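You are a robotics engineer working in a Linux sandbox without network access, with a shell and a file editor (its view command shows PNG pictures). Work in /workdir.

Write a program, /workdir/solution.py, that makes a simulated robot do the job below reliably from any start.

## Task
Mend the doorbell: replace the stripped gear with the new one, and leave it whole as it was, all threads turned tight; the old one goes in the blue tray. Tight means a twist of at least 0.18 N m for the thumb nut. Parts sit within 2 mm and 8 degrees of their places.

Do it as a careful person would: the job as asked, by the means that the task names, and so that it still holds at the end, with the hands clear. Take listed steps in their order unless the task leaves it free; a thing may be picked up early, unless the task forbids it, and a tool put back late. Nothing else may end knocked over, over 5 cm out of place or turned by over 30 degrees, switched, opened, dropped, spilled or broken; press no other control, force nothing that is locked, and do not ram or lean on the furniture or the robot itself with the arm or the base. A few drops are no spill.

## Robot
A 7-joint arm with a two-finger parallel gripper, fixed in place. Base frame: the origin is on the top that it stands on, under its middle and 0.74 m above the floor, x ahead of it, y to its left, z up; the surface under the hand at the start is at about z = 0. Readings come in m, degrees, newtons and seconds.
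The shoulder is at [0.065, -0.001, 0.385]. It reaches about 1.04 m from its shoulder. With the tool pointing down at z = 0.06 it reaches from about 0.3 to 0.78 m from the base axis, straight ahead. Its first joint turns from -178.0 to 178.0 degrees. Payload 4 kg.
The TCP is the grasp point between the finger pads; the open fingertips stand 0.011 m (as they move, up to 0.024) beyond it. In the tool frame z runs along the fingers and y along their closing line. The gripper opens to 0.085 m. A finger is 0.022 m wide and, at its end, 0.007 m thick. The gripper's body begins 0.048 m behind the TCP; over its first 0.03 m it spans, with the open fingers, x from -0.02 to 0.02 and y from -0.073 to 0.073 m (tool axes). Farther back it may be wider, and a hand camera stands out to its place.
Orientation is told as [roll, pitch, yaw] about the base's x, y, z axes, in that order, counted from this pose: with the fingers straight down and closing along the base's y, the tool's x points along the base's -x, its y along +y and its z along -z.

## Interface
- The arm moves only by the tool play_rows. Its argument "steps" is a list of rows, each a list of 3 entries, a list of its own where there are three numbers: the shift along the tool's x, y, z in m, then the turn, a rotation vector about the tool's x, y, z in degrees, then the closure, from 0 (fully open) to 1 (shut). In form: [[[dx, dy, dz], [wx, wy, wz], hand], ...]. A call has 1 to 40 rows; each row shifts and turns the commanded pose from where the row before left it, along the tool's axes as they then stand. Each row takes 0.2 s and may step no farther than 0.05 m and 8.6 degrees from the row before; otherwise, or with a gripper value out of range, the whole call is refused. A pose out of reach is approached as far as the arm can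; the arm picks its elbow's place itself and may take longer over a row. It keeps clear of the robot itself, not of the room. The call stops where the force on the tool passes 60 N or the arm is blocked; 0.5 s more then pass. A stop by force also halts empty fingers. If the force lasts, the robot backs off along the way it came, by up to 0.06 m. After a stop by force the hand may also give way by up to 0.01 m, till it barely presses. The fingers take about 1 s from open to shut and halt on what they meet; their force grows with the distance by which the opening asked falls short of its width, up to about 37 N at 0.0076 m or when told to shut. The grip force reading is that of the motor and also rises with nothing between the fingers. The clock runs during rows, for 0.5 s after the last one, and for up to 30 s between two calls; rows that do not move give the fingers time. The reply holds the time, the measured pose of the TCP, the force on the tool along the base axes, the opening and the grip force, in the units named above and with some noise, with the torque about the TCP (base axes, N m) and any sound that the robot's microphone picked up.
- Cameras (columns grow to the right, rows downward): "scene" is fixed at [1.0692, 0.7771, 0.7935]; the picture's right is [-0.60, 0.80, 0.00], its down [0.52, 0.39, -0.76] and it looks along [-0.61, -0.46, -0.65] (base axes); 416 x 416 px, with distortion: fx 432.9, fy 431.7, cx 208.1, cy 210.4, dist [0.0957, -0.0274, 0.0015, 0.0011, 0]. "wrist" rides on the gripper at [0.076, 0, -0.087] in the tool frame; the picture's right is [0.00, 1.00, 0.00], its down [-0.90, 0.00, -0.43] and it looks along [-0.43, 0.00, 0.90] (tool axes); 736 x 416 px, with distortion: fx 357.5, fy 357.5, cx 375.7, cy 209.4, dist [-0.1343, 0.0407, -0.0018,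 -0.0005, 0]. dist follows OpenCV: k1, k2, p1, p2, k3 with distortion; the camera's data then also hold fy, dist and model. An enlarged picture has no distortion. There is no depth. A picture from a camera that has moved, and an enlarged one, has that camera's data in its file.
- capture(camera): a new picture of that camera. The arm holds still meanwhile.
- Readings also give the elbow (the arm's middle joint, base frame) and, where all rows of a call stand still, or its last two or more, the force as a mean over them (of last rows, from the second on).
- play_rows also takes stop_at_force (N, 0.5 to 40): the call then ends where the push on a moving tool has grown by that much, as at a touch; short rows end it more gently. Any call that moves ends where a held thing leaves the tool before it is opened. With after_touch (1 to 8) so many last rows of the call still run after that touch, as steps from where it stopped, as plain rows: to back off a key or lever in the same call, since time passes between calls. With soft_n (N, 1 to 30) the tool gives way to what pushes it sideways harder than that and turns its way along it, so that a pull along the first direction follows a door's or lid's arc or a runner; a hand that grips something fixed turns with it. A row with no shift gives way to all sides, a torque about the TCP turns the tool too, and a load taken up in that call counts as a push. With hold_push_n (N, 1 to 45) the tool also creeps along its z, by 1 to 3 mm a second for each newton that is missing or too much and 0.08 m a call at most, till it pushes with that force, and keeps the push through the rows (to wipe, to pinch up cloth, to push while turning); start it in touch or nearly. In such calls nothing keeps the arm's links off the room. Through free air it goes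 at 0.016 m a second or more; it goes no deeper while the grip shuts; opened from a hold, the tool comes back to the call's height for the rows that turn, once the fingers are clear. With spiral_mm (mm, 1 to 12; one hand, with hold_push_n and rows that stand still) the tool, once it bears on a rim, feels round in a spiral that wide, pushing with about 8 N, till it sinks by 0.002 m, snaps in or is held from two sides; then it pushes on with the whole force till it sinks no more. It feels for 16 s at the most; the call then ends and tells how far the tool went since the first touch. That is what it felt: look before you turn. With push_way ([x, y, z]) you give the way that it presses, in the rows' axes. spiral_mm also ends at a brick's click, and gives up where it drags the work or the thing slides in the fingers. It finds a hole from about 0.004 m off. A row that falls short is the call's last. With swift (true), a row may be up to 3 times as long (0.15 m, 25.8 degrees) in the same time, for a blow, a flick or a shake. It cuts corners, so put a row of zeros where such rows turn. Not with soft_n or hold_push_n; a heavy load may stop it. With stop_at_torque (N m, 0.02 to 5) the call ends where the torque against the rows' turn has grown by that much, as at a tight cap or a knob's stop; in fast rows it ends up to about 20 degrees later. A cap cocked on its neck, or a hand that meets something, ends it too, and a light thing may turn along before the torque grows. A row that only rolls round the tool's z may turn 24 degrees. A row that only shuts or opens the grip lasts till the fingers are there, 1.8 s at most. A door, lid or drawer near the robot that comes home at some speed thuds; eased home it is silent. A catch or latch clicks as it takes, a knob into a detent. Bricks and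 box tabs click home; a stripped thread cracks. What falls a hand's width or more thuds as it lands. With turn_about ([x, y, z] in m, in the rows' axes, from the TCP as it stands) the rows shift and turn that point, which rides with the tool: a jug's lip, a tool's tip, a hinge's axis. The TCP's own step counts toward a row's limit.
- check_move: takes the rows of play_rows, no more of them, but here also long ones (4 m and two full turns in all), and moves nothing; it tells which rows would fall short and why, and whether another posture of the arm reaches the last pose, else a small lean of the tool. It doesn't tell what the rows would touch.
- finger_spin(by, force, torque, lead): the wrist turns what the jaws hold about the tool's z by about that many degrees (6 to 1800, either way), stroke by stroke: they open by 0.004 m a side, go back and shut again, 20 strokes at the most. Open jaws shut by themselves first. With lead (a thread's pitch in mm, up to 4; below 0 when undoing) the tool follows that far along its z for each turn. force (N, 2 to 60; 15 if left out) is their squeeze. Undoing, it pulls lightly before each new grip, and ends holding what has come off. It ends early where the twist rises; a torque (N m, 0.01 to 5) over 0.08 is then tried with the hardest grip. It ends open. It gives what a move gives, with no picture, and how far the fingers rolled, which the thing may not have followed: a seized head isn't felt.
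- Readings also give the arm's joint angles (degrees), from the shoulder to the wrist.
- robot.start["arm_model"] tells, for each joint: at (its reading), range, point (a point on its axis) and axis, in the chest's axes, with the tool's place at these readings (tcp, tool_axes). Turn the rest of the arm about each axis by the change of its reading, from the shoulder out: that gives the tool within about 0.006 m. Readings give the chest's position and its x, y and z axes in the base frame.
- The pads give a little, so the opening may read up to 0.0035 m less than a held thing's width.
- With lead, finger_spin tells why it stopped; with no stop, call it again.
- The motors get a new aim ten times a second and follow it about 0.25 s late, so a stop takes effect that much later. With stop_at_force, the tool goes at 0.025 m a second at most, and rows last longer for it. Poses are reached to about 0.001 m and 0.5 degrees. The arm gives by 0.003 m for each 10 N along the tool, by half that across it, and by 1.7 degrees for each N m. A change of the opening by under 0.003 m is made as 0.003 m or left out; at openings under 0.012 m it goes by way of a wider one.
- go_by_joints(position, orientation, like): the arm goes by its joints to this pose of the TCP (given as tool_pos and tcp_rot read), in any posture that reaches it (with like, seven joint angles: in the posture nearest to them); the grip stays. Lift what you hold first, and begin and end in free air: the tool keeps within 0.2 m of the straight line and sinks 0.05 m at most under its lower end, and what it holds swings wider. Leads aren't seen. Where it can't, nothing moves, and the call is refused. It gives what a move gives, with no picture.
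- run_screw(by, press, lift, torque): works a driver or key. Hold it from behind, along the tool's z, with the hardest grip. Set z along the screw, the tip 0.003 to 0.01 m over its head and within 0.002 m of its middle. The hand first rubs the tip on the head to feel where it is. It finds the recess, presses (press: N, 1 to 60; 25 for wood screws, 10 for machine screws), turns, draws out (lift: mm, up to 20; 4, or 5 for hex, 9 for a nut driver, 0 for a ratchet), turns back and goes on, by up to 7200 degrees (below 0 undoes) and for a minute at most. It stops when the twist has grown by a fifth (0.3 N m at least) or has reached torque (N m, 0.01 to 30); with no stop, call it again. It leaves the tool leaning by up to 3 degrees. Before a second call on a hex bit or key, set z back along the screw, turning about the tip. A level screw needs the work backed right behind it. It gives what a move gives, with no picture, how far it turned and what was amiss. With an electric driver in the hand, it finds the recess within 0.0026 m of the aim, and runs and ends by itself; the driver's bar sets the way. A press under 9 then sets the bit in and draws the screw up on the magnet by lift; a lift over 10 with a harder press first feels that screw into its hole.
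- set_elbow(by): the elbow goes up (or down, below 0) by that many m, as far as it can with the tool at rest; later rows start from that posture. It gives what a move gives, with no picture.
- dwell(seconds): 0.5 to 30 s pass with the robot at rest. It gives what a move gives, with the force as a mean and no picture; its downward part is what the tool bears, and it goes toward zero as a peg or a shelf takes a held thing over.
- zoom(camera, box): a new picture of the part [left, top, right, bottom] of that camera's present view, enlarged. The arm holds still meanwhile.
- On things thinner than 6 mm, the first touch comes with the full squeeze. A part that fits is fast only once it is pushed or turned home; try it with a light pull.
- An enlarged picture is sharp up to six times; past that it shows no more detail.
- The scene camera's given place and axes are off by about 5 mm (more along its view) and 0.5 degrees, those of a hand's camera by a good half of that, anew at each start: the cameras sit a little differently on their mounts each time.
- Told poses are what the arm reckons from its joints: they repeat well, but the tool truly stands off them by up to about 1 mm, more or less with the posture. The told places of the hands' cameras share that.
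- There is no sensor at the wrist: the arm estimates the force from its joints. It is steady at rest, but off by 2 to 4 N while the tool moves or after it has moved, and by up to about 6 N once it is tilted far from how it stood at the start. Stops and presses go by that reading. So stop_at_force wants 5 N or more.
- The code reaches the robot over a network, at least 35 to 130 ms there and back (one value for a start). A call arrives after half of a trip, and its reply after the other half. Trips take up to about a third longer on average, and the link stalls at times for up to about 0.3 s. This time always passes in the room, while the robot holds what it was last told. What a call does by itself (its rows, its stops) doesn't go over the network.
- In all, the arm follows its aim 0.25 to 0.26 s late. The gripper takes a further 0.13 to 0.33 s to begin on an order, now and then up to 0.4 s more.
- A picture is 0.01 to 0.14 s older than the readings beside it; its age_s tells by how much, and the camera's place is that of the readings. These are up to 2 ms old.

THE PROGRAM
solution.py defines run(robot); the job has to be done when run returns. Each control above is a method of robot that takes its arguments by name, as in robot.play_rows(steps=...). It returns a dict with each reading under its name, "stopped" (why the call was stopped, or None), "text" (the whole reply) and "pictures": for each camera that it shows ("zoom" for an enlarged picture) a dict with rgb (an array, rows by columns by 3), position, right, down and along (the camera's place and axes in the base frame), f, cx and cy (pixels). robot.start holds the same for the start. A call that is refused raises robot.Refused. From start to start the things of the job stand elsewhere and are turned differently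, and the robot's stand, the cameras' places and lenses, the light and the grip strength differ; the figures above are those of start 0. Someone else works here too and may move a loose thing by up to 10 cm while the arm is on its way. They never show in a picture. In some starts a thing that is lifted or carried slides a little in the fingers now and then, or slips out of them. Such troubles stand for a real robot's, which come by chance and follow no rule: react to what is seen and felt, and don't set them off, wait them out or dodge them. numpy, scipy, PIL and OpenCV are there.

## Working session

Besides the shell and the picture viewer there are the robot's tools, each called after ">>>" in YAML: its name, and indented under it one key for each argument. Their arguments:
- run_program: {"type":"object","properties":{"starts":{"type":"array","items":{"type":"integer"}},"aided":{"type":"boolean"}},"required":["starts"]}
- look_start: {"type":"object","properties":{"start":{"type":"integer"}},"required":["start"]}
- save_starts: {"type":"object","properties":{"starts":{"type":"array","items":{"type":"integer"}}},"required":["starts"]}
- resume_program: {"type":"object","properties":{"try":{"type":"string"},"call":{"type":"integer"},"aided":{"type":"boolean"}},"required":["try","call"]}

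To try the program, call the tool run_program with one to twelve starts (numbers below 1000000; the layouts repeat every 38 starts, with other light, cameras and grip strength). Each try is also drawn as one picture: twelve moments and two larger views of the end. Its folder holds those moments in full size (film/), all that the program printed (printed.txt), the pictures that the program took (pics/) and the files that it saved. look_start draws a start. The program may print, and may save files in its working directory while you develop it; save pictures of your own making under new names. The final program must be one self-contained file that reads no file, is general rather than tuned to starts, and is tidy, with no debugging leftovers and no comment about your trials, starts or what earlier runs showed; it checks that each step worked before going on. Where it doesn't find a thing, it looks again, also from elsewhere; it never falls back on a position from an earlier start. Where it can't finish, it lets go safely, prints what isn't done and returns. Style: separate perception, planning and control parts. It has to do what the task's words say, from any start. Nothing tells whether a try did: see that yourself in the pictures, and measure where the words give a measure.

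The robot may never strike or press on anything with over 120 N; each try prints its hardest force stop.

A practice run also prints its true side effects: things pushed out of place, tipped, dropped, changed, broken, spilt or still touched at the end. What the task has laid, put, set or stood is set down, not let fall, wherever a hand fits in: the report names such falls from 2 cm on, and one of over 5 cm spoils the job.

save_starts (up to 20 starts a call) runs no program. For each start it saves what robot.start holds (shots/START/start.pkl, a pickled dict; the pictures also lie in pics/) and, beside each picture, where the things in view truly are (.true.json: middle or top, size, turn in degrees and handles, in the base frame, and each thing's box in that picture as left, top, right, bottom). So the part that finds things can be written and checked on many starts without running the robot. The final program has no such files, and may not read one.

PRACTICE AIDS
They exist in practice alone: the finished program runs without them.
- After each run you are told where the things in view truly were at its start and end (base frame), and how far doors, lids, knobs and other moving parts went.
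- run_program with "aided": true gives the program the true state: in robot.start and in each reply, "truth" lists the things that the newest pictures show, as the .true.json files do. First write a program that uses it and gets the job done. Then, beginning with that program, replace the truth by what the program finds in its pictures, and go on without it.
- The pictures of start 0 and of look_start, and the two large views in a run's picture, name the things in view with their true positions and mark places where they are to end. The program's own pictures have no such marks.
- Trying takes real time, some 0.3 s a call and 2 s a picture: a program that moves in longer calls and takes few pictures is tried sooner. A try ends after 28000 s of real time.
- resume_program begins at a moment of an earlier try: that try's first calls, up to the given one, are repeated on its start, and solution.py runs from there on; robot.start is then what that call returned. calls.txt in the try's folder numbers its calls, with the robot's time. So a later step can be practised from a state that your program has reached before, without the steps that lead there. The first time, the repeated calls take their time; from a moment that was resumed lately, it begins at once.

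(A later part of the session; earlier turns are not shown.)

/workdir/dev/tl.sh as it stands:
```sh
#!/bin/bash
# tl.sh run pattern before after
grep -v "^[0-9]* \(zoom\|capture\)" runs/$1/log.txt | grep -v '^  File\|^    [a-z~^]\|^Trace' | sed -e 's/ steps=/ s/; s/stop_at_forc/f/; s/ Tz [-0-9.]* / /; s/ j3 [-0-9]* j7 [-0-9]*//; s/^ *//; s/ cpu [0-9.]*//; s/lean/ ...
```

```bash
cd /workdir && ps aux --sort=-rss | head -8 | cut -c1-200; dmesg 2>/dev/null | tail -5; cat /sys/fs/cgroup/memory.events 2>/dev/null; cat /sys/fs/cgroup/memory.peak 2>/dev/null; for d in runs/025_*; do echo "== $d $(wc -l < $d/log.txt) $(stat -c %y $d/log.txt | cut -c12-19)"; ls $d | grep -v "fit_\|loc_" | tr '\n' ' '; echo; tail -2 $d/log.txt | cut -c1-200; done
```

```text
USER       PID %CPU %MEM    VSZ   RSS TTY      STAT START   TIME COMMAND
root         1  0.4  0.3  65892 13612 ?        S<Ll Dec27   1:50 /process_api --firecracker-init --addr 0.0.0.0:2024 --max-ws-buffer-size 32768 --block-local-connections --log-vsock-port 5002 --contro
agent    25947  0.0  0.1   7112  4192 ?        R    00:22   0:00 ps aux --sort=-rss
agent      445  0.0  0.0   6044  3536 ?        Ss   Dec27   0:00 bash /dev/fd/3
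agent    25949  0.0  0.0   7696  3376 ?        S    00:22   0:00 cut -c1-200
agent    25944  0.0  0.0   6044  3276 ?        S    00:22   0:00 bash /dev/fd/3
agent    25948  0.0  0.0   7696  3156 ?        S    00:22   0:00 head -8
== runs/025_start21 490 23:58:00
log.txt pics printed.txt solution.py 
    FIT striker [0.4952 0.0859 0.103 ] yaw 44.6 lean 0.1 score 0.200 d [ 0.1 -0.   0. ] cpu 248.3 ERR [0.2 0.9 0. ] yaw -0.4 truetilt 0
    FIT striker [0.4952 0.0859 0.103 ] yaw 44.6 lean 0.0 score 0.198 d [0. 0. 0.] cpu 0.0 ERR [0.2 0.9 0. ] yaw -0.4 truetilt 0
== runs/025_start22 500 22:51:40
log.txt pics printed.txt solution.py 
331 zoom find/guesses/inspect/close
    LOC striker [0.491  0.2362 0.002 ] yaw 43.0 lean 0.8 score 0.161 from [0.491 0.237 0.01 ] cpu 15.1 ERR [-0.9 -0.9  2. ] yaw -0.0 truetilt 0
== runs/025_start25 514 23:59:06
log.txt pics printed.txt solution.py 
    LOC striker [0.7031 0.2305 0.0098] yaw -54.9 lean 176.5 score 0.133 from [0.703 0.232 0.027] cpu 13.0 ERR [ 0.3  0.7 -0.2] yaw 0.1 truetilt 180
    GRASP striker lean 179 band 0 grip 180 plain False tilt 19 rest [ 60. 100.] wt 105 cpu 0.0
== runs/025_start26 416 23:27:39
log.txt pics printed.txt solution.py 
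279 zoom set_down/release/sight/close
    FIT gear [ 0.4257 -0.0124  0.0033] yaw 27.7 lean 0.0 score 0.185 d [-0.3  0.  -0.7] cpu 220.1 ERR [ 0.7  0.6 -0.7] yaw -0.3 truetilt 0
== runs/025_start28 839 00:19:56
calls.txt film film.png log.txt pics printed.txt solution.py truth.pkl 
    SAY Stopped, as the arm didn't get through. Not done: lay in the tray the stripped gear; put on the new gear; put on the pinion; put on the striker; put on the gong; screw on the thumb nut
610 withdraw/_feel/feel steps=8 stop_at_forc=20 t 1702.1 [0.3129, -0.699, 0.331] [1.8, 9.9, 135.0] F [0.3, 0.4, -0.9] Tz 0.11 w 0.085 j3 76 j7 26  {'out of reach, approached as far as the arm can': 'r
== runs/025_start29 448 23:58:55
log.txt pics printed.txt solution.py 
    LOC pinion [0.647  0.1085 0.0158] yaw 44.2 lean 75.2 score 0.037 from [0.646 0.12  0.016] cpu 381.7 ERR [-54.4 381.6   2.8] yaw 13.2 truetilt 68
    LOC pinion [0.6337 0.1168 0.0299] yaw 16.7 lean 75.4 score 0.037 from [0.646 0.12  0.034] cpu 9.7 ERR [-67.7 389.8  16.8] yaw -14.3 truetilt 68
== runs/025_start30 422 23:59:16
log.txt pics printed.txt solution.py 
    LOC gear [ 0.0868 -0.0984  0.0243] yaw -43.3 lean 82.7 score 0.147 from [ 0.099 -0.086  0.026] cpu 7.1 ERR [-252.  -131.1    2.8] yaw -23.3 truetilt 90
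    GRASP stripped gear lean 83 band 1 grip 213.75 plain False tilt 53 rest [-30.   0.] wt -80 cpu 0.1
== runs/025_start32 481 23:32:02
log.txt pics printed.txt solution.py 
312 zoom pick_up/find/sight/close
    FIT gear [0.4571 0.0458 0.    ] yaw -17.4 lean 0.0 score 0.127 d [0.4 0.4 0. ] cpu 240.9 ERR [ 1.1 -1.2  0. ] yaw -0.4 truetilt 180
== runs/025_start34 350 23:59:27
log.txt pics printed.txt solution.py 
    LOC striker [ 0.6357 -0.1731  0.0015] yaw 106.7 lean 0.3 score 0.190 from [ 0.637 -0.173  0.027] cpu 13.1 ERR [-0.3 -0.1  1.4] yaw -0.3 truetilt 0
    GRASP none striker
== runs/025_start35 330 23:59:21
log.txt pics printed.txt solution.py 
    LOC striker [0.6004 0.625  0.0116] yaw 70.0 lean 52.7 score 0.048 from [0.61  0.622 0.01 ] cpu 23.3 ERR [260.4 166.    9.7] yaw -51.0 truetilt 180
    LOC striker [0.6109 0.6318 0.0343] yaw 68.8 lean 48.2 score 0.049 from [0.61  0.622 0.027] cpu 429.1 ERR [270.6 172.7  32.6] yaw -52.2 truetilt 180
== runs/025_start36 1109 00:17:03
calls.txt film film.png log.txt pics printed.txt solution.py truth.pkl 
    SAY Stopped, as the thumb nut wasn't found within reach. Not done: screw on the thumb nut
771 withdraw/_feel/feel steps=8 stop_at_forc=20 t 1746.4 [0.3147, -0.1925, 0.2409] [0.0, -0.2, -96.9] F [2.3, 1.0, 1.5] Tz -0.19 w 0.0847 j3 -36 j7 101  
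== runs/025_start37 548 23:59:39
log.txt pics printed.txt solution.py 
    LOC striker [ 0.6918 -0.2757  0.001 ] yaw 53.7 lean 0.3 score 0.161 from [ 0.693 -0.277  0.027] cpu 11.8 ERR [-0.2  0.3  1. ] yaw -0.3 truetilt 0
    GRASP striker lean 0 band 0 grip 0 plain True tilt 0 rest [0. 0.] wt 77 cpu 0.0
```

```bash
cd /workdir && for d in runs/025_*; do echo "== $d"; grep -n "SAY\|INJECT\|GRASP none\|LOC" $d/log.txt | cut -c1-175 | sed 's/  */ /g'; done | head -230
```

```text
== runs/025_start21
41: LOC gear [ 7.801e-01 -8.200e-03 -6.000e-04] yaw 65.1 lean 0.9 score 0.276 from [ 0.774 -0.009 0.009] cpu 5.8 ERR [ 0. 0.9 -0.6] yaw 0.1 truetilt 0
42: LOC gear [ 0.7787 -0.0036 0.0106] yaw 37.0 lean 78.6 score 0.066 from [ 0.774 -0.009 0.026] cpu 4.5 ERR [-2.3 1.6 7.4] yaw -28.0 truetilt 0
133: INJECT N thumb nut
137: SAY Trying again, as the thumb nut slipped out of the fingers.
157: LOC nut [ 0.6051 -0.0123 0.0013] yaw 10.2 lean 0.9 score 0.206 from [ 0.606 -0.011 0.017] cpu 4.9 ERR [0.2 0.7 1.7] yaw -0.8 truetilt 0
158: LOC nut [ 0.6062 -0.0144 0.0073] yaw 10.6 lean 23.6 score 0.102 from [ 0.606 -0.011 0.034] cpu 4.7 ERR [-1.2 2.9 6.7] yaw -0.4 truetilt 0
264: INJECT L pinion
269: SAY Trying again, as the pinion slipped out of the fingers.
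313: LOC pinion [0.4952 0.0861 0.0271] yaw -13.0 lean 0.2 score 0.197 from [0.495 0.086 0.04 ] cpu 9.6 ERR [ 0.2 1.1 -0.4] yaw 0.0 truetilt 0
314: LOC pinion [0.4952 0.0861 0.0269] yaw 76.9 lean 0.0 score 0.199 from [0.495 0.086 0.058] cpu 9.7 ERR [ 0.2 1.1 -0.6] yaw -0.1 truetilt 0
418: INJECT L pinion
422: SAY Trying again, as the pinion slipped out of the fingers.
442: LOC pinion [6.662e-01 7.520e-02 5.000e-04] yaw -13.6 lean 0.0 score 0.184 from [0.666 0.074 0.016] cpu 11.2 ERR [0.2 1.1 0. ] yaw 0.4 truetilt 0
443: LOC pinion [0.6532 0.0861 0.0292] yaw 59.3 lean 92.5 score 0.043 from [0.666 0.074 0.034] cpu 9.2 ERR [-2.8 6.4 16.7] yaw -16.7 truetilt 0
== runs/025_start22
41: LOC gear [ 7.602e-01 -1.028e-01 -2.000e-04] yaw 3.3 lean 0.8 score 0.255 from [ 0.762 -0.105 0.009] cpu 5.2 ERR [-0.7 0.2 -0.2] yaw 0.3 truetilt 0
42: LOC gear [ 0.7557 -0.1016 0.0101] yaw 26.8 lean 75.3 score 0.089 from [ 0.762 -0.105 0.026] cpu 4.2 ERR [-1.5 0.9 7.1] yaw 23.8 truetilt 0
163: INJECT N gong
168: SAY Trying again, as the gong slipped out of the fingers.
195: LOC gong [0.5687 0.013 0.066 ] yaw -118.6 lean 159.2 score 0.098 from [0.571 0.013 0.052] cpu 4.2 ERR [ 10.5 3.4 -34.5] yaw 0.4 truetilt 21
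196: LOC gong [0.5718 0.0145 0.058 ] yaw -2.2 lean 21.1 score 0.174 from [0.571 0.013 0.069] cpu 4.1 ERR [-1.5 0.5 0.5] yaw -0.2 truetilt 21
312: INJECT N pinion
316: SAY Trying again, as the pinion slipped out of the fingers.
336: LOC pinion [0.5992 0.0556 0.0256] yaw 42.5 lean 0.0 score 0.191 from [0.599 0.056 0.04 ] cpu 10.2 ERR [-0.8 -0.4 1.1] yaw 0.5 truetilt 0
337: LOC pinion [0.5992 0.0556 0.0255] yaw 42.4 lean 0.3 score 0.190 from [0.599 0.056 0.058] cpu 9.2 ERR [-0.8 -0.4 1. ] yaw 0.4 truetilt 0
476: INJECT L striker
480: SAY Trying again, as the striker slipped out of the fingers.
500: LOC striker [0.491 0.2362 0.002 ] yaw 43.0 lean 0.8 score 0.161 from [0.491 0.237 0.01 ] cpu 15.1 ERR [-0.9 -0.9 2. ] yaw -0.0 truetilt 0
== runs/025_start25
41: LOC gear [7.209e-01 1.971e-01 6.000e-04] yaw -4.2 lean 0.5 score 0.315 from [0.72 0.198 0.009] cpu 5.4 ERR [0.9 1.1 0.6] yaw -0.2 truetilt 0
42: LOC gear [0.7193 0.1924 0.0127] yaw -3.5 lean 6.2 score 0.074 from [0.72 0.198 0.026] cpu 4.7 ERR [-0.4 -3.2 12.7] yaw 0.5 truetilt 0
231: INJECT N stripped gear
236: SAY Trying again, as the stripped gear slipped out of the fingers.
256: LOC gear [0.4376 0.3994 0.0146] yaw 65.6 lean 56.1 score 0.227 from [0.439 0.401 0.009] cpu 3.9 ERR [-0. 1.2 -0.1] yaw -0.4 truetilt 56
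257: LOC gear [0.4376 0.3995 0.0148] yaw 65.3 lean 56.2 score 0.221 from [0.439 0.401 0.026] cpu 3.4 ERR [-0. 1.2 -0. ] yaw -0.7 truetilt 56
298: LOC gear [0.4384 0.4016 0.0142] yaw 62.5 lean 53.8 score 0.230 from [0.439 0.402 0.009] cpu 3.6 ERR [ 0.6 1.4 -0.4] yaw 0.5 truetilt 54
299: LOC gear [0.4384 0.4011 0.0149] yaw 62.5 lean 53.8 score 0.227 from [0.439 0.402 0.026] cpu 3.4 ERR [0.6 0.9 0.3] yaw 0.5 truetilt 54
434: INJECT F striker
439: SAY Trying again, as the striker slipped out of the fingers.
459: LOC striker [0.6922 0.3236 0.012 ] yaw 95.0 lean 178.3 score 0.128 from [0.694 0.324 0.01 ] cpu 14.6 ERR [0.3 0.5 2. ] yaw 0.0 truetilt 180
460: LOC striker [0.6922 0.3243 0.011 ] yaw 95.2 lean 178.5 score 0.130 from [0.694 0.324 0.027] cpu 13.8 ERR [0.3 1.2 1. ] yaw 0.2 truetilt 180
487: SAY Trying again, as the arm didn't get through.
512: LOC striker [0.7033 0.2311 0.0105] yaw 125.0 lean 179.0 score 0.133 from [0.703 0.232 0.01 ] cpu 396.8 ERR [0.3 1.2 0.5] yaw 0.0 truetilt 180
513: LOC striker [0.7031 0.2305 0.0098] yaw -54.9 lean 176.5 score 0.133 from [0.703 0.232 0.027] cpu 13.0 ERR [ 0.3 0.7 -0.2] yaw 0.1 truetilt 180
== runs/025_start26
41: LOC gear [ 0.7367 -0.2204 0.0013] yaw -14.4 lean 0.9 score 0.259 from [ 0.738 -0.222 0.009] cpu 4.8 ERR [0.7 0.6 1.3] yaw -0.4 truetilt 0
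42: LOC gear [ 0.7355 -0.2193 0.0052] yaw 75.9 lean 0.9 score 0.226 from [ 0.738 -0.222 0.026] cpu 3.6 ERR [-0.5 1.6 5.2] yaw -0.1 truetilt 0
167: INJECT N gong
171: SAY Trying again, as the gong slipped out of the fingers.
194: LOC gong [ 4.611e-01 -2.358e-01 2.000e-04] yaw 0.0 lean 0.6 score 0.142 from [ 0.461 -0.235 0.028] cpu 5.0 ERR [0.3 1.1 0.2] yaw 0.0 truetilt 0
195: LOC gong [ 4.612e-01 -2.358e-01 3.000e-04] yaw -0.0 lean 0.7 score 0.142 from [ 0.461 -0.235 0.045] cpu 4.8 ERR [0.5 1.1 0.3] yaw -0.0 truetilt 0
244: INJECT N striker
248: SAY Trying again, as the striker slipped out of the fingers.
268: LOC striker [0.5817 0.0124 0.0008] yaw 41.2 lean 2.1 score 0.161 from [0.581 0.012 0.01 ] cpu 13.1 ERR [1.8 0.3 0.8] yaw 0.2 truetilt 0
269: LOC striker [0.5807 0.0134 0.0021] yaw 40.9 lean 1.7 score 0.162 from [0.581 0.012 0.027] cpu 11.9 ERR [0.8 1.3 2.1] yaw -0.1 truetilt 0
313: INJECT N pinion
317: SAY Trying again, as the pinion slipped out of the fingers.
337: LOC pinion [ 0.5163 -0.0076 0.0306] yaw -135.3 lean 110.9 score 0.024 from [ 0.52 -0.021 0.016] cpu 10.9 ERR [-96.9 246.5 -4.4] yaw -0.3 truetilt 0
338: LOC pinion [ 0.5159 -0.0071 0.0295] yaw 30.9 lean 69.7 score 0.031 from [ 0.52 -0.021 0.034] cpu 9.2 ERR [-97. 246.6 2.5] yaw -14.1 truetilt 0
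345: LOC pinion [ 0.7963 -0.1269 0.006 ] yaw 47.2 lean 63.5 score 0.057 from [ 0.814 -0.111 0.016] cpu 11.3 ERR [198.6 141.4 -19.9] yaw 2.2 truetilt 0
346: LOC pinion [ 0.7986 -0.1253 0.0295] yaw 44.4 lean 63.5 score 0.055 from [ 0.814 -0.111 0.034] cpu 9.6 ERR [200.8 143. 3.6] yaw -0.6 truetilt 0
353: LOC pinion [ 0.6057 -0.2601 0.0195] yaw 44.3 lean 0.2 score 0.157 from [ 0.607 -0.261 0.036] cpu 7.5 ERR [ 0.7 0.9 -0. ] yaw -0.7 truetilt 0
354: LOC pinion [ 0.6161 -0.2687 0.0403] yaw 45.4 lean 91.0 score 0.041 from [ 0.607 -0.261 0.052] cpu 9.3 ERR [3. 0.4 9.1] yaw 0.4 truetilt 0
== runs/025_start28
41: LOC gear [ 5.468e-01 -3.870e-01 5.000e-04] yaw 42.6 lean 0.3 score 0.258 from [ 0.549 -0.384 0.009] cpu 5.5 ERR [0.8 1. 0.5] yaw 0.6 truetilt 0
42: LOC gear [ 0.5471 -0.3848 0.0064] yaw 42.5 lean 1.5 score 0.195 from [ 0.549 -0.384 0.026] cpu 4.6 ERR [1. 3.1 6.4] yaw 0.5 truetilt 0
137: INJECT N gong
141: SAY Trying again, as the gong slipped out of the fingers.
164: LOC gong [ 0.5978 -0.2655 -0.0014] yaw 0.0 lean 2.7 score 0.138 from [ 0.596 -0.263 0.028] cpu 4.5 ERR [ 0.8 -0.4 -1.4] yaw 0.0 truetilt 0
165: LOC gong [ 5.975e-01 -2.656e-01 3.000e-04] yaw 0.0 lean 2.9 score 0.141 from [ 0.596 -0.263 0.045] cpu 3.9 ERR [ 0.5 -0.4 0.3] yaw 0.0 truetilt 0
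210: INJECT L striker
215: SAY Trying again, as the striker slipped out of the fingers.
263: INJECT L pinion
268: SAY Trying again, as the pinion slipped out of the fingers.
308: LOC pinion [ 0.4952 -0.1266 0.0497] yaw 176.3 lean 179.9 score 0.179 from [ 0.495 -0.127 0.04 ] cpu 10.3 ERR [ 0.2 0.4 -0.8] yaw -15.7 truetilt 0
309: LOC pinion [ 0.4952 -0.1266 0.0499] yaw -4.5 lean 179.8 score 0.178 from [ 0.495 -0.127 0.058] cpu 9.3 ERR [ 0.2 0.4 -0.6] yaw -16.5 truetilt 0
321: LOC pinion [0.4071 0.0281 0.0223] yaw -148.2 lean 105.0 score 0.038 from [0.405 0.014 0.016] cpu 11.5 ERR [-96.2 147.7 -19.7] yaw 19.8 truetilt 0
322: LOC pinion [0.407 0.0298 0.0319] yaw -146.1 lean 104.8 score 0.035 from [0.405 0.014 0.034] cpu 8.3 ERR [-96.4 149.5 -10. ] yaw 21.9 truetilt 0
329: LOC pinion [0.4907 0.1457 0.0167] yaw -64.0 lean 102.9 score 0.040 from [0.483 0.149 0.016] cpu 8.0 ERR [-12.2 264.8 -24.9] yaw 14.0 truetilt 0
330: LOC pinion [0.5019 0.1493 0.0229] yaw 50.7 lean 73.0 score 0.041 from [0.483 0.149 0.034] cpu 7.0 ERR [ -0.9 268.6 -12.7] yaw 38.7 truetilt 0
348: LOC pinion [ 0.4955 -0.1267 0.0279] yaw 13.0 lean 0.0 score 0.171 from [ 0.496 -0.127 0.04 ] cpu 7.2 ERR [0.5 0.3 0.4] yaw 1.0 truetilt 0
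349: LOC pinion [ 0.4955 -0.1266 0.0499] yaw 174.6 lean 179.4 score 0.178 from [ 0.496 -0.127 0.058] cpu 6.5 ERR [ 0.5 0.3 -0.6] yaw -17.4 truetilt 0
369: INJECT F pinion
373: SAY Trying again, as the pinion slipped out of the fingers.
393: LOC pinion [0.4065 0.0233 0.0044] yaw 5.8 lean 80.8 score 0.036 from [0.409 0.014 0.016] cpu 8.6 ERR [-138.7 198.4 -29.8] yaw 33.8 truetilt 90
394: LOC pinion [0.4082 0.0288 0.0319] yaw -143.1 lean 104.4 score 0.037 from [0.409 0.014 0.034] cpu 8.8 ERR [-137.1 204.3 -7. ] yaw -25.1 truetilt 90
401: LOC pinion [0.4992 0.1372 0.014 ] yaw -70.4 lean 104.0 score 0.038 from [0.49 0.137 0.016] cpu 7.9 ERR [-45.7 312.4 -24.7] yaw -42.4 truetilt 90
402: LOC pinion [0.5028 0.1478 0.022 ] yaw 47.7 lean 73.9 score 0.045 from [0.49 0.137 0.034] cpu 7.0 ERR [-42. 323. -10.8] yaw -14.3 truetilt 90
409: LOC pinion [ 0.5613 -0.1951 0.0194] yaw 62.3 lean 93.1 score 0.061 from [ 0.556 -0.19 0.016] cpu 8.6 ERR [ 14.3 -6.3 -17.2] yaw 0.3 truetilt 90
410: LOC pinion [ 0.5602 -0.1961 0.024 ] yaw 59.0 lean 93.2 score 0.055 from [ 0.556 -0.19 0.034] cpu 7.6 ERR [ 13.2 -7.4 -12.6] yaw -3.0 truetilt 90
428: LOC pinion [0.0831 0.0467 0.0181] yaw -145.2 lean 142.3 score 0.016 from [0.082 0.029 0.016] cpu 27.1 ERR [-447.8 233.2 -27. ] yaw -27.2 truetilt 90
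429: LOC pinion [0.0875 0.0394 0.0286] yaw -159.1 lean 161.5 score 0.003 from [0.082 0.029 0.034] cpu 25.0 ERR [-453. 223.2 -18.3] yaw -41.1 truetilt 90
436: LOC pinion [ 0.564 -0.1916 0.0184] yaw 59.5 lean 94.1 score 0.061 from [ 0.553 -0.19 0.016] cpu 8.1 ERR [ 17. -2.9 -18.4] yaw -2.5 truetilt 90
437: LOC pinion [ 0.5308 -0.178 0.0291] yaw 47.2 lean 82.0 score 0.052 from [ 0.553 -0.19 0.034] cpu 7.2 ERR [ 3.8 -0.4 -5.3] yaw -14.8 truetilt 90
444: LOC pinion [ 0.3507 -0.5624 0.008 ] yaw 17.1 lean 77.2 score 0.007 from [ 0.358 -0.562 0.016] cpu 10.5 ERR [-179.3 -370.7 -25.5] yaw -44.9 truetilt 90
445: LOC pinion [ 0.3596 -0.5628 0.0302] yaw -144.4 lean 101.0 score 0.006 from [ 0.358 -0.562 0.034] cpu 10.6 ERR [-185.5 -387.7 -8. ] yaw -26.4 truetilt 90
462: LOC pinion [ 0.4446 -0.3596 0.0204] yaw 60.6 lean 103.5 score 0.032 from [ 0.455 -0.37 0.016] cpu 16.2 ERR [ -84.1 -184.1 -18.3] yaw -1.4 truetilt 90
463: LOC pinion [ 0.4643 -0.3575 0.0372] yaw 80.2 lean 103.3 score 0.044 from [ 0.455 -0.37 0.034] cpu 14.9 ERR [ -83.4 -171.1 -1.4] yaw 18.2 truetilt 90
470: LOC pinion [0.4061 0.0227 0.0011] yaw 15.4 lean 80.3 score 0.033 from [0.407 0.023 0.016] cpu 7.9 ERR [-139.1 197.9 -33. ] yaw 43.4 truetilt 90
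471: LOC pinion [0.4073 0.0288 0.025 ] yaw 43.9 lean 69.4 score 0.034 from [0.407 0.023 0.034] cpu 7.5 ERR [-137.9 204.9 -7. ] yaw -18.1 truetilt 90
478: LOC pinion [ 0.9437 -0.3059 0.0151] yaw 50.4 lean 139.1 score 0.064 from [ 0.944 -0.292 0.016] cpu 16.9 ERR [ 401.4 -117.6 -29.6] yaw -11.6 truetilt 90
479: LOC pinion [ 0.9535 -0.2932 0.0513] yaw 139.2 lean 147.8 score 0.048 from [ 0.944 -0.292 0.034] cpu 15.7 ERR [ 412.2 -105.9 5.6] yaw -12.8 truetilt 90
496: LOC pinion [ 0.6848 -0.7619 0.0196] yaw 59.5 lean 144.9 score 0.063 from [ 0.683 -0.754 0.016] cpu 15.3 ERR [ 143.1 -574.3 -25.8] yaw -2.5 truetilt 90
497: LOC pinion [ 0.6705 -0.7429 0.0342] yaw 54.7 lean 33.2 score 0.065 from [ 0.683 -0.754 0.034] cpu 15.4 ERR [ 138. -564.2 7.9] yaw -7.3 truetilt 90
504: LOC pinion [ 0.5479 -0.1872 0.0367] yaw 60.4 lean 90.3 score 0.101 from [ 0.548 -0.187 0.036] cpu 7.7 ERR [0.9 1.5 0.6] yaw -1.6 truetilt 90
505: LOC pinion [ 0.5269 -0.1771 0.0443] yaw 61.8 lean 90.6 score 0.067 from [ 0.548 -0.187 0.052] cpu 7.7 ERR [0. 0.5 8.2] yaw -0.2 truetilt 90
581: INJECT N stripped gear
586: SAY Trying again, as the stripped gear slipped out of the fingers.
606: LOC gear [ 0.3648 -0.0051 0.0041] yaw 19.8 lean 0.5 score 0.188 from [ 0.364 -0.006 0.013] cpu 4.3 ERR [0.8 0.9 0. ] yaw -0.2 truetilt 0
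607: LOC gear [ 0.3643 -0.0099 0.0182] yaw 18.4 lean 8.9 score 0.050 from [ 0.364 -0.006 0.03 ] cpu 4.1 ERR [ 0. -3.4 14.1] yaw -1.6 truetilt 0
608: GRASP none stripped gear
615: LOC gear [ 0.12 -0.0219 -0.0021] yaw 30.1 lean 68.7 score 0.086 from [ 0.127 -0.012 0.009] cpu 8.6 ERR [-244.5 -12.2 -8.6] yaw 10.1 truetilt 0
616: LOC gear [ 0.1328 -0.0235 0.0062] yaw 32.8 lean 68.7 score 0.086 from [ 0.127 -0.012 0.026] cpu 7.8 ERR [-231.6 -13.8 -0.3] yaw 12.8 truetilt 0
623: LOC gear [ 0.4621 -0.0427 0.0156] yaw 44.8 lean 71.8 score 0.055 from [ 0.46 -0.036 0.009] cpu 4.7 ERR [100.8 -39.4 8.9] yaw 24.8 truetilt 0
624: LOC gear [ 0.4621 -0.0424 0.0162] yaw 45.1 lean 71.8 score 0.055 from [ 0.46 -0.036 0.026] cpu 4.0 ERR [100.8 -39.1 9.4] yaw 25.1 truetilt 0
641: LOC gear [ 0.7946 -0.1605 -0.0069] yaw -44.8 lean 88.6 score 0.116 from [ 0.814 -0.169 0.009] cpu 5.3 ERR [245.7 224.6 -10.8] yaw 3.2 truetilt 0
642: LOC gear [ 0.8152 -0.1648 0.0211] yaw 58.9 lean 55.7 score 0.101 from [ 0.814 -0.169 0.026] cpu 5.1 ERR [271.5 220.8 19.4] yaw 16.9 truetilt 0
643: GRASP none stripped gear
650: LOC gear [ 0.3651 -0.0052 0.0049] yaw 20.2 lean 1.0 score 0.190 from [ 0.364 -0.007 0.013] cpu 4.1 ERR [1. 0.8 0.9] yaw 0.2 truetilt 0
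651: LOC gear [ 0.3669 -0.0039 0.0103] yaw 15.2 lean 29.2 score 0.066 from [ 0.364 -0.007 0.03 ] cpu 4.1 ERR [1.8 0.5 5.8] yaw -4.8 truetilt 0
669: SAY Trying again, as the stripped gear slipped out of the fingers.
691: LOC gear [ 0.1263 -0.0242 0.0018] yaw 26.9 lean 69.2 score 0.086 from [ 0.131 -0.011 0.009] cpu 8.3 ERR [-228.2 -29.6 -4.8] yaw 7.9 truetilt 0
692: LOC gear [ 0.1372 -0.01 0.0108] yaw 26.5 lean 34.0 score 0.033 from [ 0.131 -0.011 0.026] cpu 8.3 ERR [-219. -18.8 6.1] yaw 7.5 truetilt 0
699: LOC gear [0.3551 0.0091 0.0045] yaw 20.0 lean 0.7 score 0.188 from [0.356 0.007 0.013] cpu 4.1 ERR [1.1 0.2 0.5] yaw 1.0 truetilt 0
700: LOC gear [0.3548 0.004 0.0182] yaw 18.8 lean 8.9 score 0.048 from [0.356 0.007 0.03 ] cpu 3.7 ERR [ 0.8 -4.3 14.1] yaw -0.2 truetilt 0
701: GRASP none stripped gear
708: LOC gear [ 0.4619 -0.0437 0.0141] yaw 59.9 lean 70.6 score 0.054 from [ 0.458 -0.035 0.009] cpu 4.0 ERR [110.6 -55.4 7.4] yaw 40.9 truetilt 0
709: LOC gear [ 0.4608 -0.0377 0.0285] yaw 46.3 lean 71.0 score 0.058 from [ 0.458 -0.035 0.026] cpu 3.4 ERR [109.5 -49.3 21.8] yaw 27.3 truetilt 0
726: LOC gear [ 0.8086 -0.1746 0.0041] yaw 99.0 lean 88.2 score 0.101 from [ 0.817 -0.169 0.009] cpu 5.0 ERR [259.8 210.6 0.3] yaw -33.0 truetilt 0
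727: LOC gear [ 0.8105 -0.167 0.0226] yaw 28.1 lean 55.7 score 0.096 from [ 0.817 -0.169 0.026] cpu 4.4 ERR [266.9 218.7 20.9] yaw -13.9 truetilt 0
728: GRASP none stripped gear
735: LOC gear [0.3554 0.0087 0.0045] yaw 20.1 lean 1.5 score 0.187 from [0.355 0.008 0.013] cpu 3.9 ERR [ 1.3 -0.2 0.5] yaw 1.1 truetilt 0
736: LOC gear [0.3609 0.0089 0.0159] yaw 20.8 lean 5.5 score 0.055 from [0.355 0.008 0.03 ] cpu 4.0 ERR [ 6.5 0.1 11.9] yaw 1.8 truetilt 0
737: GRASP none stripped gear
744: LOC gear [ 0.7784 -0.1362 0.01 ] yaw -39.9 lean 82.3 score 0.078 from [ 0.778 -0.133 0.009] cpu 4.2 ERR [229.6 249. 6.6] yaw 8.1 truetilt 0
745: LOC gear [ 0.7661 -0.1342 0.0173] yaw 105.1 lean 83.2 score 0.114 from [ 0.778 -0.133 0.026] cpu 3.8 ERR [217.3 250.9 13.7] yaw -26.9 truetilt 0
768: LOC gear [0.3554 0.0087 0.0045] yaw 19.5 lean 0.1 score 0.188 from [0.356 0.008 0.013] cpu 4.0 ERR [ 1.4 -0.3 0.5] yaw 0.5 truetilt 0
769: LOC gear [0.3547 0.0045 0.0135] yaw 10.9 lean 75.6 score 0.052 from [0.356 0.008 0.03 ] cpu 3.7 ERR [ 0.1 -0.6 6.5] yaw -8.1 truetilt 0
770: GRASP none stripped gear
777: LOC gear [ 0.8375 -0.1873 -0.0029] yaw 65.7 lean 55.8 score 0.090 from [ 0.845 -0.193 0.009] cpu 6.3 ERR [293.8 198.4 -4.7] yaw 23.7 truetilt 0
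778: LOC gear [ 0.8335 -0.1848 0.0222] yaw 44.0 lean 53.8 score 0.068 from [ 0.845 -0.193 0.026] cpu 5.7 ERR [289.8 200.9 20.6] yaw 2.0 truetilt 0
785: LOC gear [ 0.1006 -0.0231 -0.0174] yaw 5.4 lean 66.9 score 0.099 from [ 0.128 -0.016 0.009] cpu 8.7 ERR [-253.8 -28.5 -23.8] yaw -13.6 truetilt 0
786: LOC gear [ 0.1357 -0.0234 0.0119] yaw 32.2 lean 67.5 score 0.084 from [ 0.128 -0.016 0.026] cpu 8.2 ERR [-218.6 -28.7 5.4] yaw 13.2 truetilt 0
803: LOC gear [0.3548 0.0087 0.0045] yaw 19.5 lean 0.7 score 0.189 from [0.353 0.008 0.013] cpu 3.9 ERR [ 0.7 -0.3 0.5] yaw 0.5 truetilt 0
804: LOC gear [0.3583 0.009 0.0117] yaw 20.2 lean 3.0 score 0.125 from [0.353 0.008 0.03 ] cpu 3.5 ERR [4.1 0. 7.7] yaw 1.2 truetilt 0
805: GRASP none stripped gear
812: LOC gear [ 0.5957 -0.7324 -0.0027] yaw 26.9 lean 42.2 score 0.080 from [ 0.602 -0.745 0.009] cpu 7.5 ERR [ 51.6 -346.3 -3.8] yaw -15.1 truetilt 0
813: LOC gear [ 0.5949 -0.7421 0.0139] yaw 134.3 lean 89.0 score 0.032 from [ 0.602 -0.745 0.026] cpu 7.4 ERR [ 51.7 -351.3 9.9] yaw 2.3 truetilt 0
820: LOC gear [ 0.3262 -0.7276 0.0143] yaw 33.8 lean 58.3 score 0.117 from [ 0.341 -0.724 0.009] cpu 4.7 ERR [-217.3 -342. 12.4] yaw -8.2 truetilt 0
821: LOC gear [ 0.3265 -0.7227 0.0197] yaw 25.0 lean 57.9 score 0.123 from [ 0.341 -0.724 0.026] cpu 4.4 ERR [-217.1 -337.1 17.8] yaw -17.0 truetilt 0
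829: SAY Trying again, as the arm didn't get through.
832: SAY Trying again, as the arm didn't get through.
835: SAY Trying again, as the arm didn't get through.
838: SAY Stopped, as the arm didn't get through. Not done: lay in the tray the stripped gear; put on the new gear; put on the pinion; put on the striker; put on the gong; s
== runs/025_start29
41: LOC gear [ 7.003e-01 -8.610e-02 -6.000e-04] yaw 55.7 lean 1.4 score 0.242 from [ 0.702 -0.087 0.009] cpu 5.2 ERR [-0.7 -2. -0.6] yaw -0.3 truetilt 0
42: LOC gear [ 0.6988 -0.0843 0.0042] yaw 55.8 lean 0.7 score 0.211 from [ 0.702 -0.087 0.026] cpu 5.1 ERR [-2.1 -0.3 4.1] yaw -0.2 truetilt 0
234: INJECT F stripped gear
239: SAY Trying again, as the stripped gear slipped out of the fingers.
259: LOC gear [4.648e-01 4.570e-02 2.000e-04] yaw -1.9 lean 0.8 score 0.139 from [0.464 0.045 0.009] cpu 3.7 ERR [-0.3 -1.3 0.2] yaw 0.1 truetilt 0
260: LOC gear [0.462 0.0509 0.009 ] yaw 39.1 lean 76.6 score 0.073 from [0.464 0.045 0.026] cpu 3.7 ERR [-5.5 6.9 5.9] yaw 41.1 truetilt 0
369: INJECT N pinion
373: SAY Trying again, as the pinion slipped out of the fingers.
394: LOC pinion [ 0.6488 -0.1711 0.0238] yaw 45.6 lean 179.7 score 0.174 from [ 0.651 -0.17 0.016] cpu 10.1 ERR [-1.1 -1.1 0.3] yaw 14.6 truetilt 180
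395: LOC pinion [ 0.6487 -0.1691 0.0281] yaw -43.6 lean 178.3 score 0.115 from [ 0.651 -0.17 0.034] cpu 9.8 ERR [-1. 1.2 4.6] yaw 15.4 truetilt 180
439: LOC pinion [ 0.4005 -0.0813 0.0275] yaw -76.2 lean 105.7 score 0.067 from [ 0.412 -0.072 0.016] cpu 12.9 ERR [-299.6 190.3 8.4] yaw -17.2 truetilt 68
440: LOC pinion [ 0.3983 -0.0775 0.0288] yaw -78.5 lean 106.3 score 0.065 from [ 0.412 -0.072 0.034] cpu 11.0 ERR [-301.9 194.1 9.6] yaw -19.5 truetilt 68
447: LOC pinion [0.647 0.1085 0.0158] yaw 44.2 lean 75.2 score 0.037 from [0.646 0.12 0.016] cpu 381.7 ERR [-54.4 381.6 2.8] yaw 13.2 truetilt 68
448: LOC pinion [0.6337 0.1168 0.0299] yaw 16.7 lean 75.4 score 0.037 from [0.646 0.12 0.034] cpu 9.7 ERR [-67.7 389.8 16.8] yaw -14.3 truetilt 68
== runs/025_start30
41: LOC gear [ 0.609 -0.2238 -0.0011] yaw 75.0 lean 0.2 score 0.315 from [ 0.609 -0.225 0.009] cpu 5.0 ERR [ 0. 0.2 -1.1] yaw 0.0 truetilt 0
42: LOC gear [ 0.6055 -0.2221 0.0114] yaw 11.9 lean 79.0 score 0.092 from [ 0.609 -0.225 0.026] cpu 4.8 ERR [0. 0.2 8.1] yaw 26.9 truetilt 0
141: INJECT N gong
146: SAY Trying again, as the gong slipped out of the fingers.
169: LOC gong [ 0.6205 -0.2738 0.0048] yaw 0.2 lean 5.3 score 0.193 from [ 0.618 -0.271 0.028] cpu 4.6 ERR [-0.1 1.1 0.7] yaw 0.2 truetilt 5
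170: LOC gong [ 0.6201 -0.2735 0.0041] yaw -0.1 lean 5.7 score 0.194 from [ 0.618 -0.271 0.045] cpu 3.9 ERR [-0.4 1.3 0. ] yaw -0.1 truetilt 5
215: INJECT L striker
220: SAY Trying again, as the striker slipped out of the fingers.
264: INJECT L pinion
269: SAY Trying again, as the pinion slipped out of the fingers.
308: INJECT F pinion
312: SAY Trying again, as the pinion slipped out of the fingers.
332: LOC pinion [0.3671 0.1621 0.0041] yaw -55.8 lean 95.7 score 0.009 from [0.357 0.169 0.016] cpu 11.7 ERR [-189.1 100.2 -9. ] yaw -29.8 truetilt 0
333: LOC pinion [0.3714 0.1805 0.0342] yaw 144.0 lean 93.6 score 0.007 from [0.357 0.169 0.034] cpu 9.7 ERR [-184.7 118.4 21.5] yaw -10.0 truetilt 0
340: LOC pinion [0.4077 0.0282 0.0272] yaw -152.1 lean 104.1 score 0.045 from [0.411 0.019 0.016] cpu 8.5 ERR [-148.6 -33.2 12.4] yaw -36.1 truetilt 0
341: LOC pinion [0.4059 0.03 0.0265] yaw -140.0 lean 103.8 score 0.045 from [0.411 0.019 0.034] cpu 7.4 ERR [-150.5 -31.4 11.8] yaw -24.0 truetilt 0
348: LOC pinion [0.5486 0.0546 0.0013] yaw -26.1 lean 0.0 score 0.196 from [0.549 0.055 0.016] cpu 7.0 ERR [0.6 0.6 0.8] yaw -0.1 truetilt 0
349: LOC pinion [0.5471 0.0575 0.0297] yaw 99.9 lean 172.0 score 0.065 from [0.549 0.055 0.034] cpu 6.5 ERR [-0.2 2.1 6.3] yaw 35.9 truetilt 0
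395: INJECT N stripped gear
400: SAY Trying again, as the stripped gear slipped out of the fingers.
420: LOC gear [ 0.0868 -0.0969 0.0164] yaw 107.4 lean 82.7 score 0.142 from [ 0.099 -0.086 0.009] cpu 398.2 ERR [-252. -129.6 -5.1] yaw 37.4 truetilt 90
421: LOC gear [ 0.0868 -0.0984 0.0243] yaw -43.3 lean 82.7 score 0.147 from [ 0.099 -0.086 0.026] cpu 7.1 ERR [-252. -131.1 2.8] yaw -23.3 truetilt 90
== runs/025_start32
41: LOC gear [ 6.835e-01 -2.571e-01 1.000e-04] yaw 7.8 lean 0.8 score 0.222 from [ 0.684 -0.258 0.009] cpu 4.9 ERR [ 1.6 -2.1 0.1] yaw -0.2 truetilt 0
42: LOC gear [ 0.6846 -0.2626 0.0181] yaw 7.1 lean 81.6 score 0.063 from [ 0.684 -0.258 0.026] cpu 4.8 ERR [ 2.1 -3.7 14.6] yaw -0.9 truetilt 0
141: INJECT N gong
146: SAY Trying again, as the gong slipped out of the fingers.
169: LOC gong [ 6.035e-01 -3.218e-01 2.000e-04] yaw 0.0 lean 0.5 score 0.121 from [ 0.604 -0.32 0.028] cpu 5.0 ERR [ 0.6 -1.7 0.2] yaw 0.0 truetilt 0
170: LOC gong [ 6.028e-01 -3.218e-01 3.000e-04] yaw -0.0 lean 0.1 score 0.121 from [ 0.604 -0.32 0.045] cpu 4.8 ERR [-0.2 -1.8 0.3] yaw -0.0 truetilt 0
214: INJECT L striker
218: SAY Trying again, as the striker slipped out of the fingers.
266: INJECT L pinion
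271: SAY Trying again, as the pinion slipped out of the fingers.
312: INJECT F pinion
319: SAY Trying again, as the pinion slipped out of the fingers.
339: LOC pinion [ 0.6242 -0.1817 0.0074] yaw -4.3 lean 27.6 score 0.137 from [ 0.623 -0.178 0.016] cpu 10.5 ERR [ 0.9 -1.5 1.6] yaw -0.3 truetilt 27
340: LOC pinion [ 0.6246 -0.1817 0.0072] yaw 79.6 lean 28.2 score 0.138 from [ 0.623 -0.178 0.034] cpu 9.5 ERR [ 1.2 -1.5 1.3] yaw -6.4 truetilt 27
415: INJECT N stripped gear
420: SAY Trying again, as the stripped gear slipped out of the fingers.
440: LOC gear [ 0.0998 -0.0932 0.0036] yaw 93.7 lean 64.0 score 0.062 from [ 0.104 -0.089 0.009] cpu 5.9 ERR [-254.2 -111.6 -2.7] yaw 20.7 truetilt 180
441: LOC gear [ 0.0989 -0.0974 0.0122] yaw 63.5 lean 63.6 score 0.058 from [ 0.104 -0.089 0.026] cpu 5.8 ERR [-255.2 -115.8 6. ] yaw -9.5 truetilt 180
448: LOC gear [0.3564 0.0207 0.0044] yaw -17.7 lean 1.5 score 0.158 from [0.356 0.019 0.013] cpu 4.8 ERR [ 2.3 -1.3 0.4] yaw -0.7 truetilt 180
449: LOC gear [0.3571 0.0246 0.014 ] yaw 74.1 lean 78.4 score 0.057 from [0.356 0.019 0.03 ] cpu 4.4 ERR [ 1.2 -0.8 6.8] yaw 1.1 truetilt 180
== runs/025_start34
41: LOC gear [ 6.878e-01 -7.480e-02 -6.000e-04] yaw 24.4 lean 0.8 score 0.297 from [ 0.687 -0.075 0.009] cpu 5.1 ERR [-0.3 -0.8 -0.6] yaw 0.4 truetilt 0
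42: LOC gear [ 0.6873 -0.0724 0.0057] yaw 24.2 lean 1.0 score 0.240 from [ 0.687 -0.075 0.026] cpu 4.9 ERR [-0.7 1.6 5.7] yaw 0.2 truetilt 0
113: INJECT F thumb nut
118: SAY Trying again, as the thumb nut slipped out of the fingers.
138: LOC nut [ 0.4091 -0.1277 0.0131] yaw -15.1 lean 90.8 score 0.161 from [ 0.404 -0.134 0.017] cpu 5.0 ERR [-0.1 0.3 -0. ] yaw -0.1 truetilt 90
139: LOC nut [ 0.4159 -0.142 0.0132] yaw 5.2 lean 55.1 score 0.038 from [ 0.404 -0.134 0.034] cpu 4.5 ERR [-0.1 0.3 7.3] yaw -9.8 truetilt 90
244: INJECT F striker
249: SAY Trying again, as the striker slipped out of the fingers.
264: SAY Trying again, as the arm didn't get through.
282: LOC striker [ 0.6362 -0.1728 0.001 ] yaw 106.3 lean 0.8 score 0.190 from [ 0.636 -0.174 0.01 ] cpu 13.7 ERR [0.2 0.1 0.9] yaw -0.7 truetilt 0
283: LOC striker [ 0.6361 -0.1726 0.0021] yaw 106.4 lean 0.6 score 0.194 from [ 0.636 -0.174 0.027] cpu 13.7 ERR [0.2 0.4 2.1] yaw -0.6 truetilt 0
284: GRASP none striker
286: SAY Trying again, as the arm didn't get through.
304: LOC striker [ 0.6361 -0.1733 0.0011] yaw 106.6 lean 0.5 score 0.189 from [ 0.635 -0.171 0.01 ] cpu 11.0 ERR [ 0.1 -0.3 1.1] yaw -0.4 truetilt 0
305: LOC striker [ 0.6361 -0.1732 0.001 ] yaw 106.7 lean 0.3 score 0.189 from [ 0.635 -0.171 0.027] cpu 9.8 ERR [ 0.1 -0.2 1. ] yaw -0.3 truetilt 0
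```

```bash
cd /workdir && dev/tl.sh 025_start28 "INJECT N stripped" 3 8 200; echo ...; grep -n "TRUE.*tray\|TRUE blue" runs/025_start28/log.txt | cut -c1-150; grep -n "" runs/025_start28/log.txt | sed -n 651,672p | cut -c1-230; echo; sed -n 822,839p runs/025_start28/log.txt | cut -c1-330
```

```text
TRUE stripped gear (0.515,-0.147,0.109) 139.0 1 0.104
414 look_at_tray/travel/_move/move s11 t 1192.0 [0.3584,-0.0121,0.1463] [0.2,-0.2,-153.2] F [0.3,-0.2,-1.4] w 0.0351 
TRUE stripped gear (0.359,-0.012,0.126) -165.0 0 0.122
INJECT N stripped gear
415 scrap/look_at_tray/travel/_move/_drop s1 t 1193.5 [0.3583,-0.0124,0.1461] [0.2,-0.2,-153.3] F [0.3,-0.5,-1.1] w 0.055 {'heard': 'thud'}
TRUE stripped gear (0.364,-0.006,0.008) -160.0 0 0.004
TRUE blue tray (0.322,0.02,0.013) 131.0 0 0.0
416 scrap/look_at_tray/travel/_move/_drop s1 t 1195.3 [0.3583,-0.0124,0.1461] [0.2,-0.2,-153.3] F [0.3,-0.5,-1.1] w 0.0 
SAY Trying again,as the stripped gear slipped out of the fingers.
417 persist/recover/let_go/open s1 t 1196.8 [0.3583,-0.0124,0.1461] [0.2,-0.2,-153.3] F [0.3,-0.6,-1.2] w 0.03 
418 persist/recover/_feel/feel s8 f=20 t 1199.2 [0.3586,-0.0119,0.1763] [0.2,-0.2,-153.3] F [0.6,-1.6,-1.7] w 0.03 
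419 guesses/search/look_round/open s1 t 1201.1 [0.3586,-0.012,0.176] [0.2,-0.2,-153.3] F [0.6,-1.7,-1.6] w 0.0846 
...
4:        TRUE blue tray (0.318, 0.021, 0.013) 131.0 0 0.0
584:        TRUE blue tray (0.322, 0.02, 0.013) 131.0 0 0.0
663:        TRUE blue tray (0.326, 0.031, 0.013) 122.0 0 0.0
668:        TRUE blue tray (0.319, 0.045, 0.047) 121.0 5 0.029
672:        TRUE blue tray (0.321, 0.042, 0.013) 121.0 0 0.0
651:    LOC gear [ 0.3669 -0.0039  0.0103] yaw 15.2 lean 29.2 score 0.066 from [ 0.364 -0.007  0.03 ] cpu 4.1 ERR [1.8 0.5 5.8] yaw -4.8 truetilt 0
652:    GRASP stripped gear lean 0 band 0 grip 11.25 plain False tilt 0 rest [0. 0.] wt 32 cpu 0.7
653:470 find/travel/_move/move steps=20 t 1340.9 [0.3693, -0.0021, 0.0814] [0.0, -0.4, -148.6] F [1.2, -1.3, -1.9] Tz 0.1 w 0.0846 j3 18 j7 92  
654:471 <genexpr>/pick_up/find/open steps=1 t 1342.9 [0.3695, -0.002, 0.0816] [0.0, -0.3, -148.2] F [1.1, -1.1, -1.9] Tz 0.12 w 0.0499 j3 18 j7 92  
655:472 zoom pick_up/find/sight/close
656:    FIT gear [ 0.3651 -0.0053  0.004 ] yaw 19.9 lean 0.0 score 0.202 d [ 0.1 -0.1  0. ] cpu 0.1 ERR [1.1 0.7 0. ] yaw -0.1 truetilt 0
657:473 pick/settle/_move/move steps=1 t 1344.3 [0.3694, -0.0021, 0.0815] [0.3, 0.1, -148.8] F [1.0, -1.3, -1.8] Tz 0.12 w 0.0499 j3 17 j7 93  
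658:474 pick/settle/_move/move steps=1 t 1345.3 [0.3694, -0.002, 0.0815] [0.3, 0.1, -148.7] F [1.0, -1.3, -1.9] Tz 0.12 w 0.0499 j3 17 j7 93  
659:475 pick/settle/_move/move steps=1 t 1346.2 [0.3704, -0.0024, 0.0816] [-0.2, 0.0, -148.7] F [0.4, -1.1, -1.7] Tz 0.11 w 0.0499 j3 18 j7 92  
660:476 pick_up/pick/_feel/feel steps=13 stop_at_forc=8 t 1349.6 [0.371, -0.0022, 0.0308] [-0.2, 0.0, -148.7] F [0.6, -1.5, -1.0] Tz 0.18 w 0.0499 j3 -7 j7 102  
661:477 <genexpr>/pick_up/pick/shut steps=1 t 1355.3 [0.3702, -0.0023, 0.0311] [-0.5, 0.0, -148.7] F [-0.6, -1.2, 1.0] Tz 0.12 w 0.0374 j3 -7 j7 102  
662:        TRUE stripped gear (0.363, -0.005, 0.008) -160.0 0 0.004
663:        TRUE blue tray (0.326, 0.031, 0.013) 122.0 0 0.0
664:478 zoom pick_up/pick/sight/close
665:    FIT gear [ 0.3638 -0.0045  0.004 ] yaw 20.8 lean 0.0 score 0.208 d [-1.3  0.8  0. ] cpu 0.1 ERR [0.8 0.5 0. ] yaw 0.8 truetilt 0
666:479 pick_up/pick/_feel/feel steps=14 stop_at_forc=12 t 1359.3 [0.3708, -0.0021, 0.0856] [-0.1, 0.0, -148.7] F [-0.9, -1.1, -3.6] Tz -0.09 w 0.0031 j3 20 j7 92  
667:        TRUE stripped gear (0.354, 0.01, 0.047) -160.0 5 0.041
668:        TRUE blue tray (0.319, 0.045, 0.047) 121.0 5 0.029
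669:    SAY Trying again, as the stripped gear slipped out of the fingers.
670:480 persist/recover/let_go/open steps=1 t 1360.8 [0.3701, -0.0023, 0.0857] [-0.1, 0.1, -148.7] F [-0.4, -1.2, -2.1] Tz -0.03 w 0.03 j3 20 j7 93  
671:        TRUE stripped gear (0.354, 0.009, 0.008) -161.0 0 0.004
672:        TRUE blue tray (0.321, 0.042, 0.013) 121.0 0 0.0

    GRASP stripped gear lean 58 band 1 grip 303.75 plain False tilt 12 rest [60. 10.] wt 25 cpu 0.0
599 find/travel/_move/move steps=20 t 1681.5 [0.3176, -0.7108, 0.0842] [1.1, 12.0, 135.3] F [0.3, 0.4, -2.0] Tz 0.12 w 0.085 j3 51 j7 47  
600 <genexpr>/pick_up/find/open steps=1 t 1683.3 [0.317, -0.711, 0.0843] [1.1, 12.1, 135.2] F [0.5, 0.0, -1.8] Tz 0.16 w 0.0491 j3 51 j7 47  
601 zoom pick_up/find/sight/close
    FIT gear [ 0.3247 -0.72    0.0147] yaw 24.9 lean 57.9 score 0.016 d [-1.8  2.7  0. ] cpu 0.1 ERR [-218.9 -334.4   12.8] yaw -17.1 truetilt 0
602 guesses/search/look_round/open steps=1 t 1685.6 [0.317, -0.711, 0.0842] [1.1, 12.1, 135.2] F [0.5, 0.0, -1.9] Tz 0.15 w 0.085 j3 51 j7 47  
603 stances/travel/_move/move steps=31 t 1689.0 [0.3168, -0.7095, 0.3324] [1.4, 12.4, 135.2] F [1.2, 0.0, -1.8] Tz 0.05 w 0.085 j3 54 j7 26  {'out of reach, approached as far as the arm can': 'row 7 (row 7: joint 4 at its end (1 is at the shoulder); short by 0.002 m and 6.0 degrees)'}
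    SAY Trying again, as the arm didn't get through.
604 persist/recover/_feel/feel steps=8 stop_at_forc=20 t 1691.1 [0.3159, -0.7072, 0.3461] [1.7, 12.7, 135.2] F [0.1, 0.5, -1.2] Tz 0.1 w 0.085 j3 60 j7 26  {'out of reach, approached as far as the arm can': 'row 5 (row 5: joint 4 at its end (1 is at the shoulder); short by 0.005 m and 0.0 degrees)'}
605 stances/travel/_move/move steps=22 t 1693.0 [0.3165, -0.7074, 0.3166] [1.3, 11.0, 135.2] F [1.2, 1.1, -1.6] Tz 0.11 w 0.085 j3 59 j7 27  {'out of reach, approached as far as the arm can': 'row 2 (row 2: joint 4 at its end (1 is at the shoulder); short by 0.0 m and 4.0 degrees)'}
    SAY Trying again, as the arm didn't get through.
606 persist/recover/_feel/feel steps=8 stop_at_forc=20 t 1695.0 [0.3149, -0.705, 0.3315] [1.6, 11.3, 135.1] F [1.0, 0.0, -2.2] Tz 0.02 w 0.085 j3 64 j7 26  {'out of reach, approached as far as the arm can': 'row 5 (row 5: joint 4 at its end (1 is at the shoulder); short by 0.005 m and 0.0 degrees)'}
607 stances/travel/_move/move steps=22 t 1696.6 [0.3149, -0.7038, 0.3163] [1.5, 10.1, 135.0] F [0.6, -0.8, -2.6] Tz 0.23 w 0.085 j3 67 j7 26  {'out of reach, approached as far as the arm can': 'row 2 (row 2: joint 4 at its end (1 is at the shoulder); short by 0.001 m and 4.0 degrees)'}
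    SAY Trying again, as the arm didn't get through.
608 persist/recover/_feel/feel steps=8 stop_at_forc=20 t 1698.6 [0.3147, -0.702, 0.3307] [1.7, 10.6, 135.0] F [-0.2, -0.4, -2.0] Tz 0.15 w 0.085 j3 70 j7 26  {'out of reach, approached as far as the arm can': 'row 5 (row 5: joint 4 at its end (1 is at the shoulder); short by 0.005 m and 0.0 degrees)'}
609 stances/travel/_move/move steps=22 t 1700.1 [0.3137, -0.7013, 0.3169] [1.6, 9.5, 134.9] F [0.6, -0.2, -2.5] Tz 0.22 w 0.085 j3 73 j7 26  {'out of reach, approached as far as the arm can': 'row 2 (row 2: joint 4 at its end (1 is at the shoulder); short by 0.001 m and 4.0 degrees)'}
    SAY Stopped, as the arm didn't get through. Not done: lay in the tray the stripped gear; put on the new gear; put on the pinion; put on the striker; put on the gong; screw on the thumb nut
610 withdraw/_feel/feel steps=8 stop_at_forc=20 t 1702.1 [0.3129, -0.699, 0.331] [1.8, 9.9, 135.0] F [0.3, 0.4, -0.9] Tz 0.11 w 0.085 j3 76 j7 26  {'out of reach, approached as far as the arm can': 'row 5 (row 5: joint 4 at its end (1 is at the shoulder); short by 0.005 m and 0.0 degrees)'}
```

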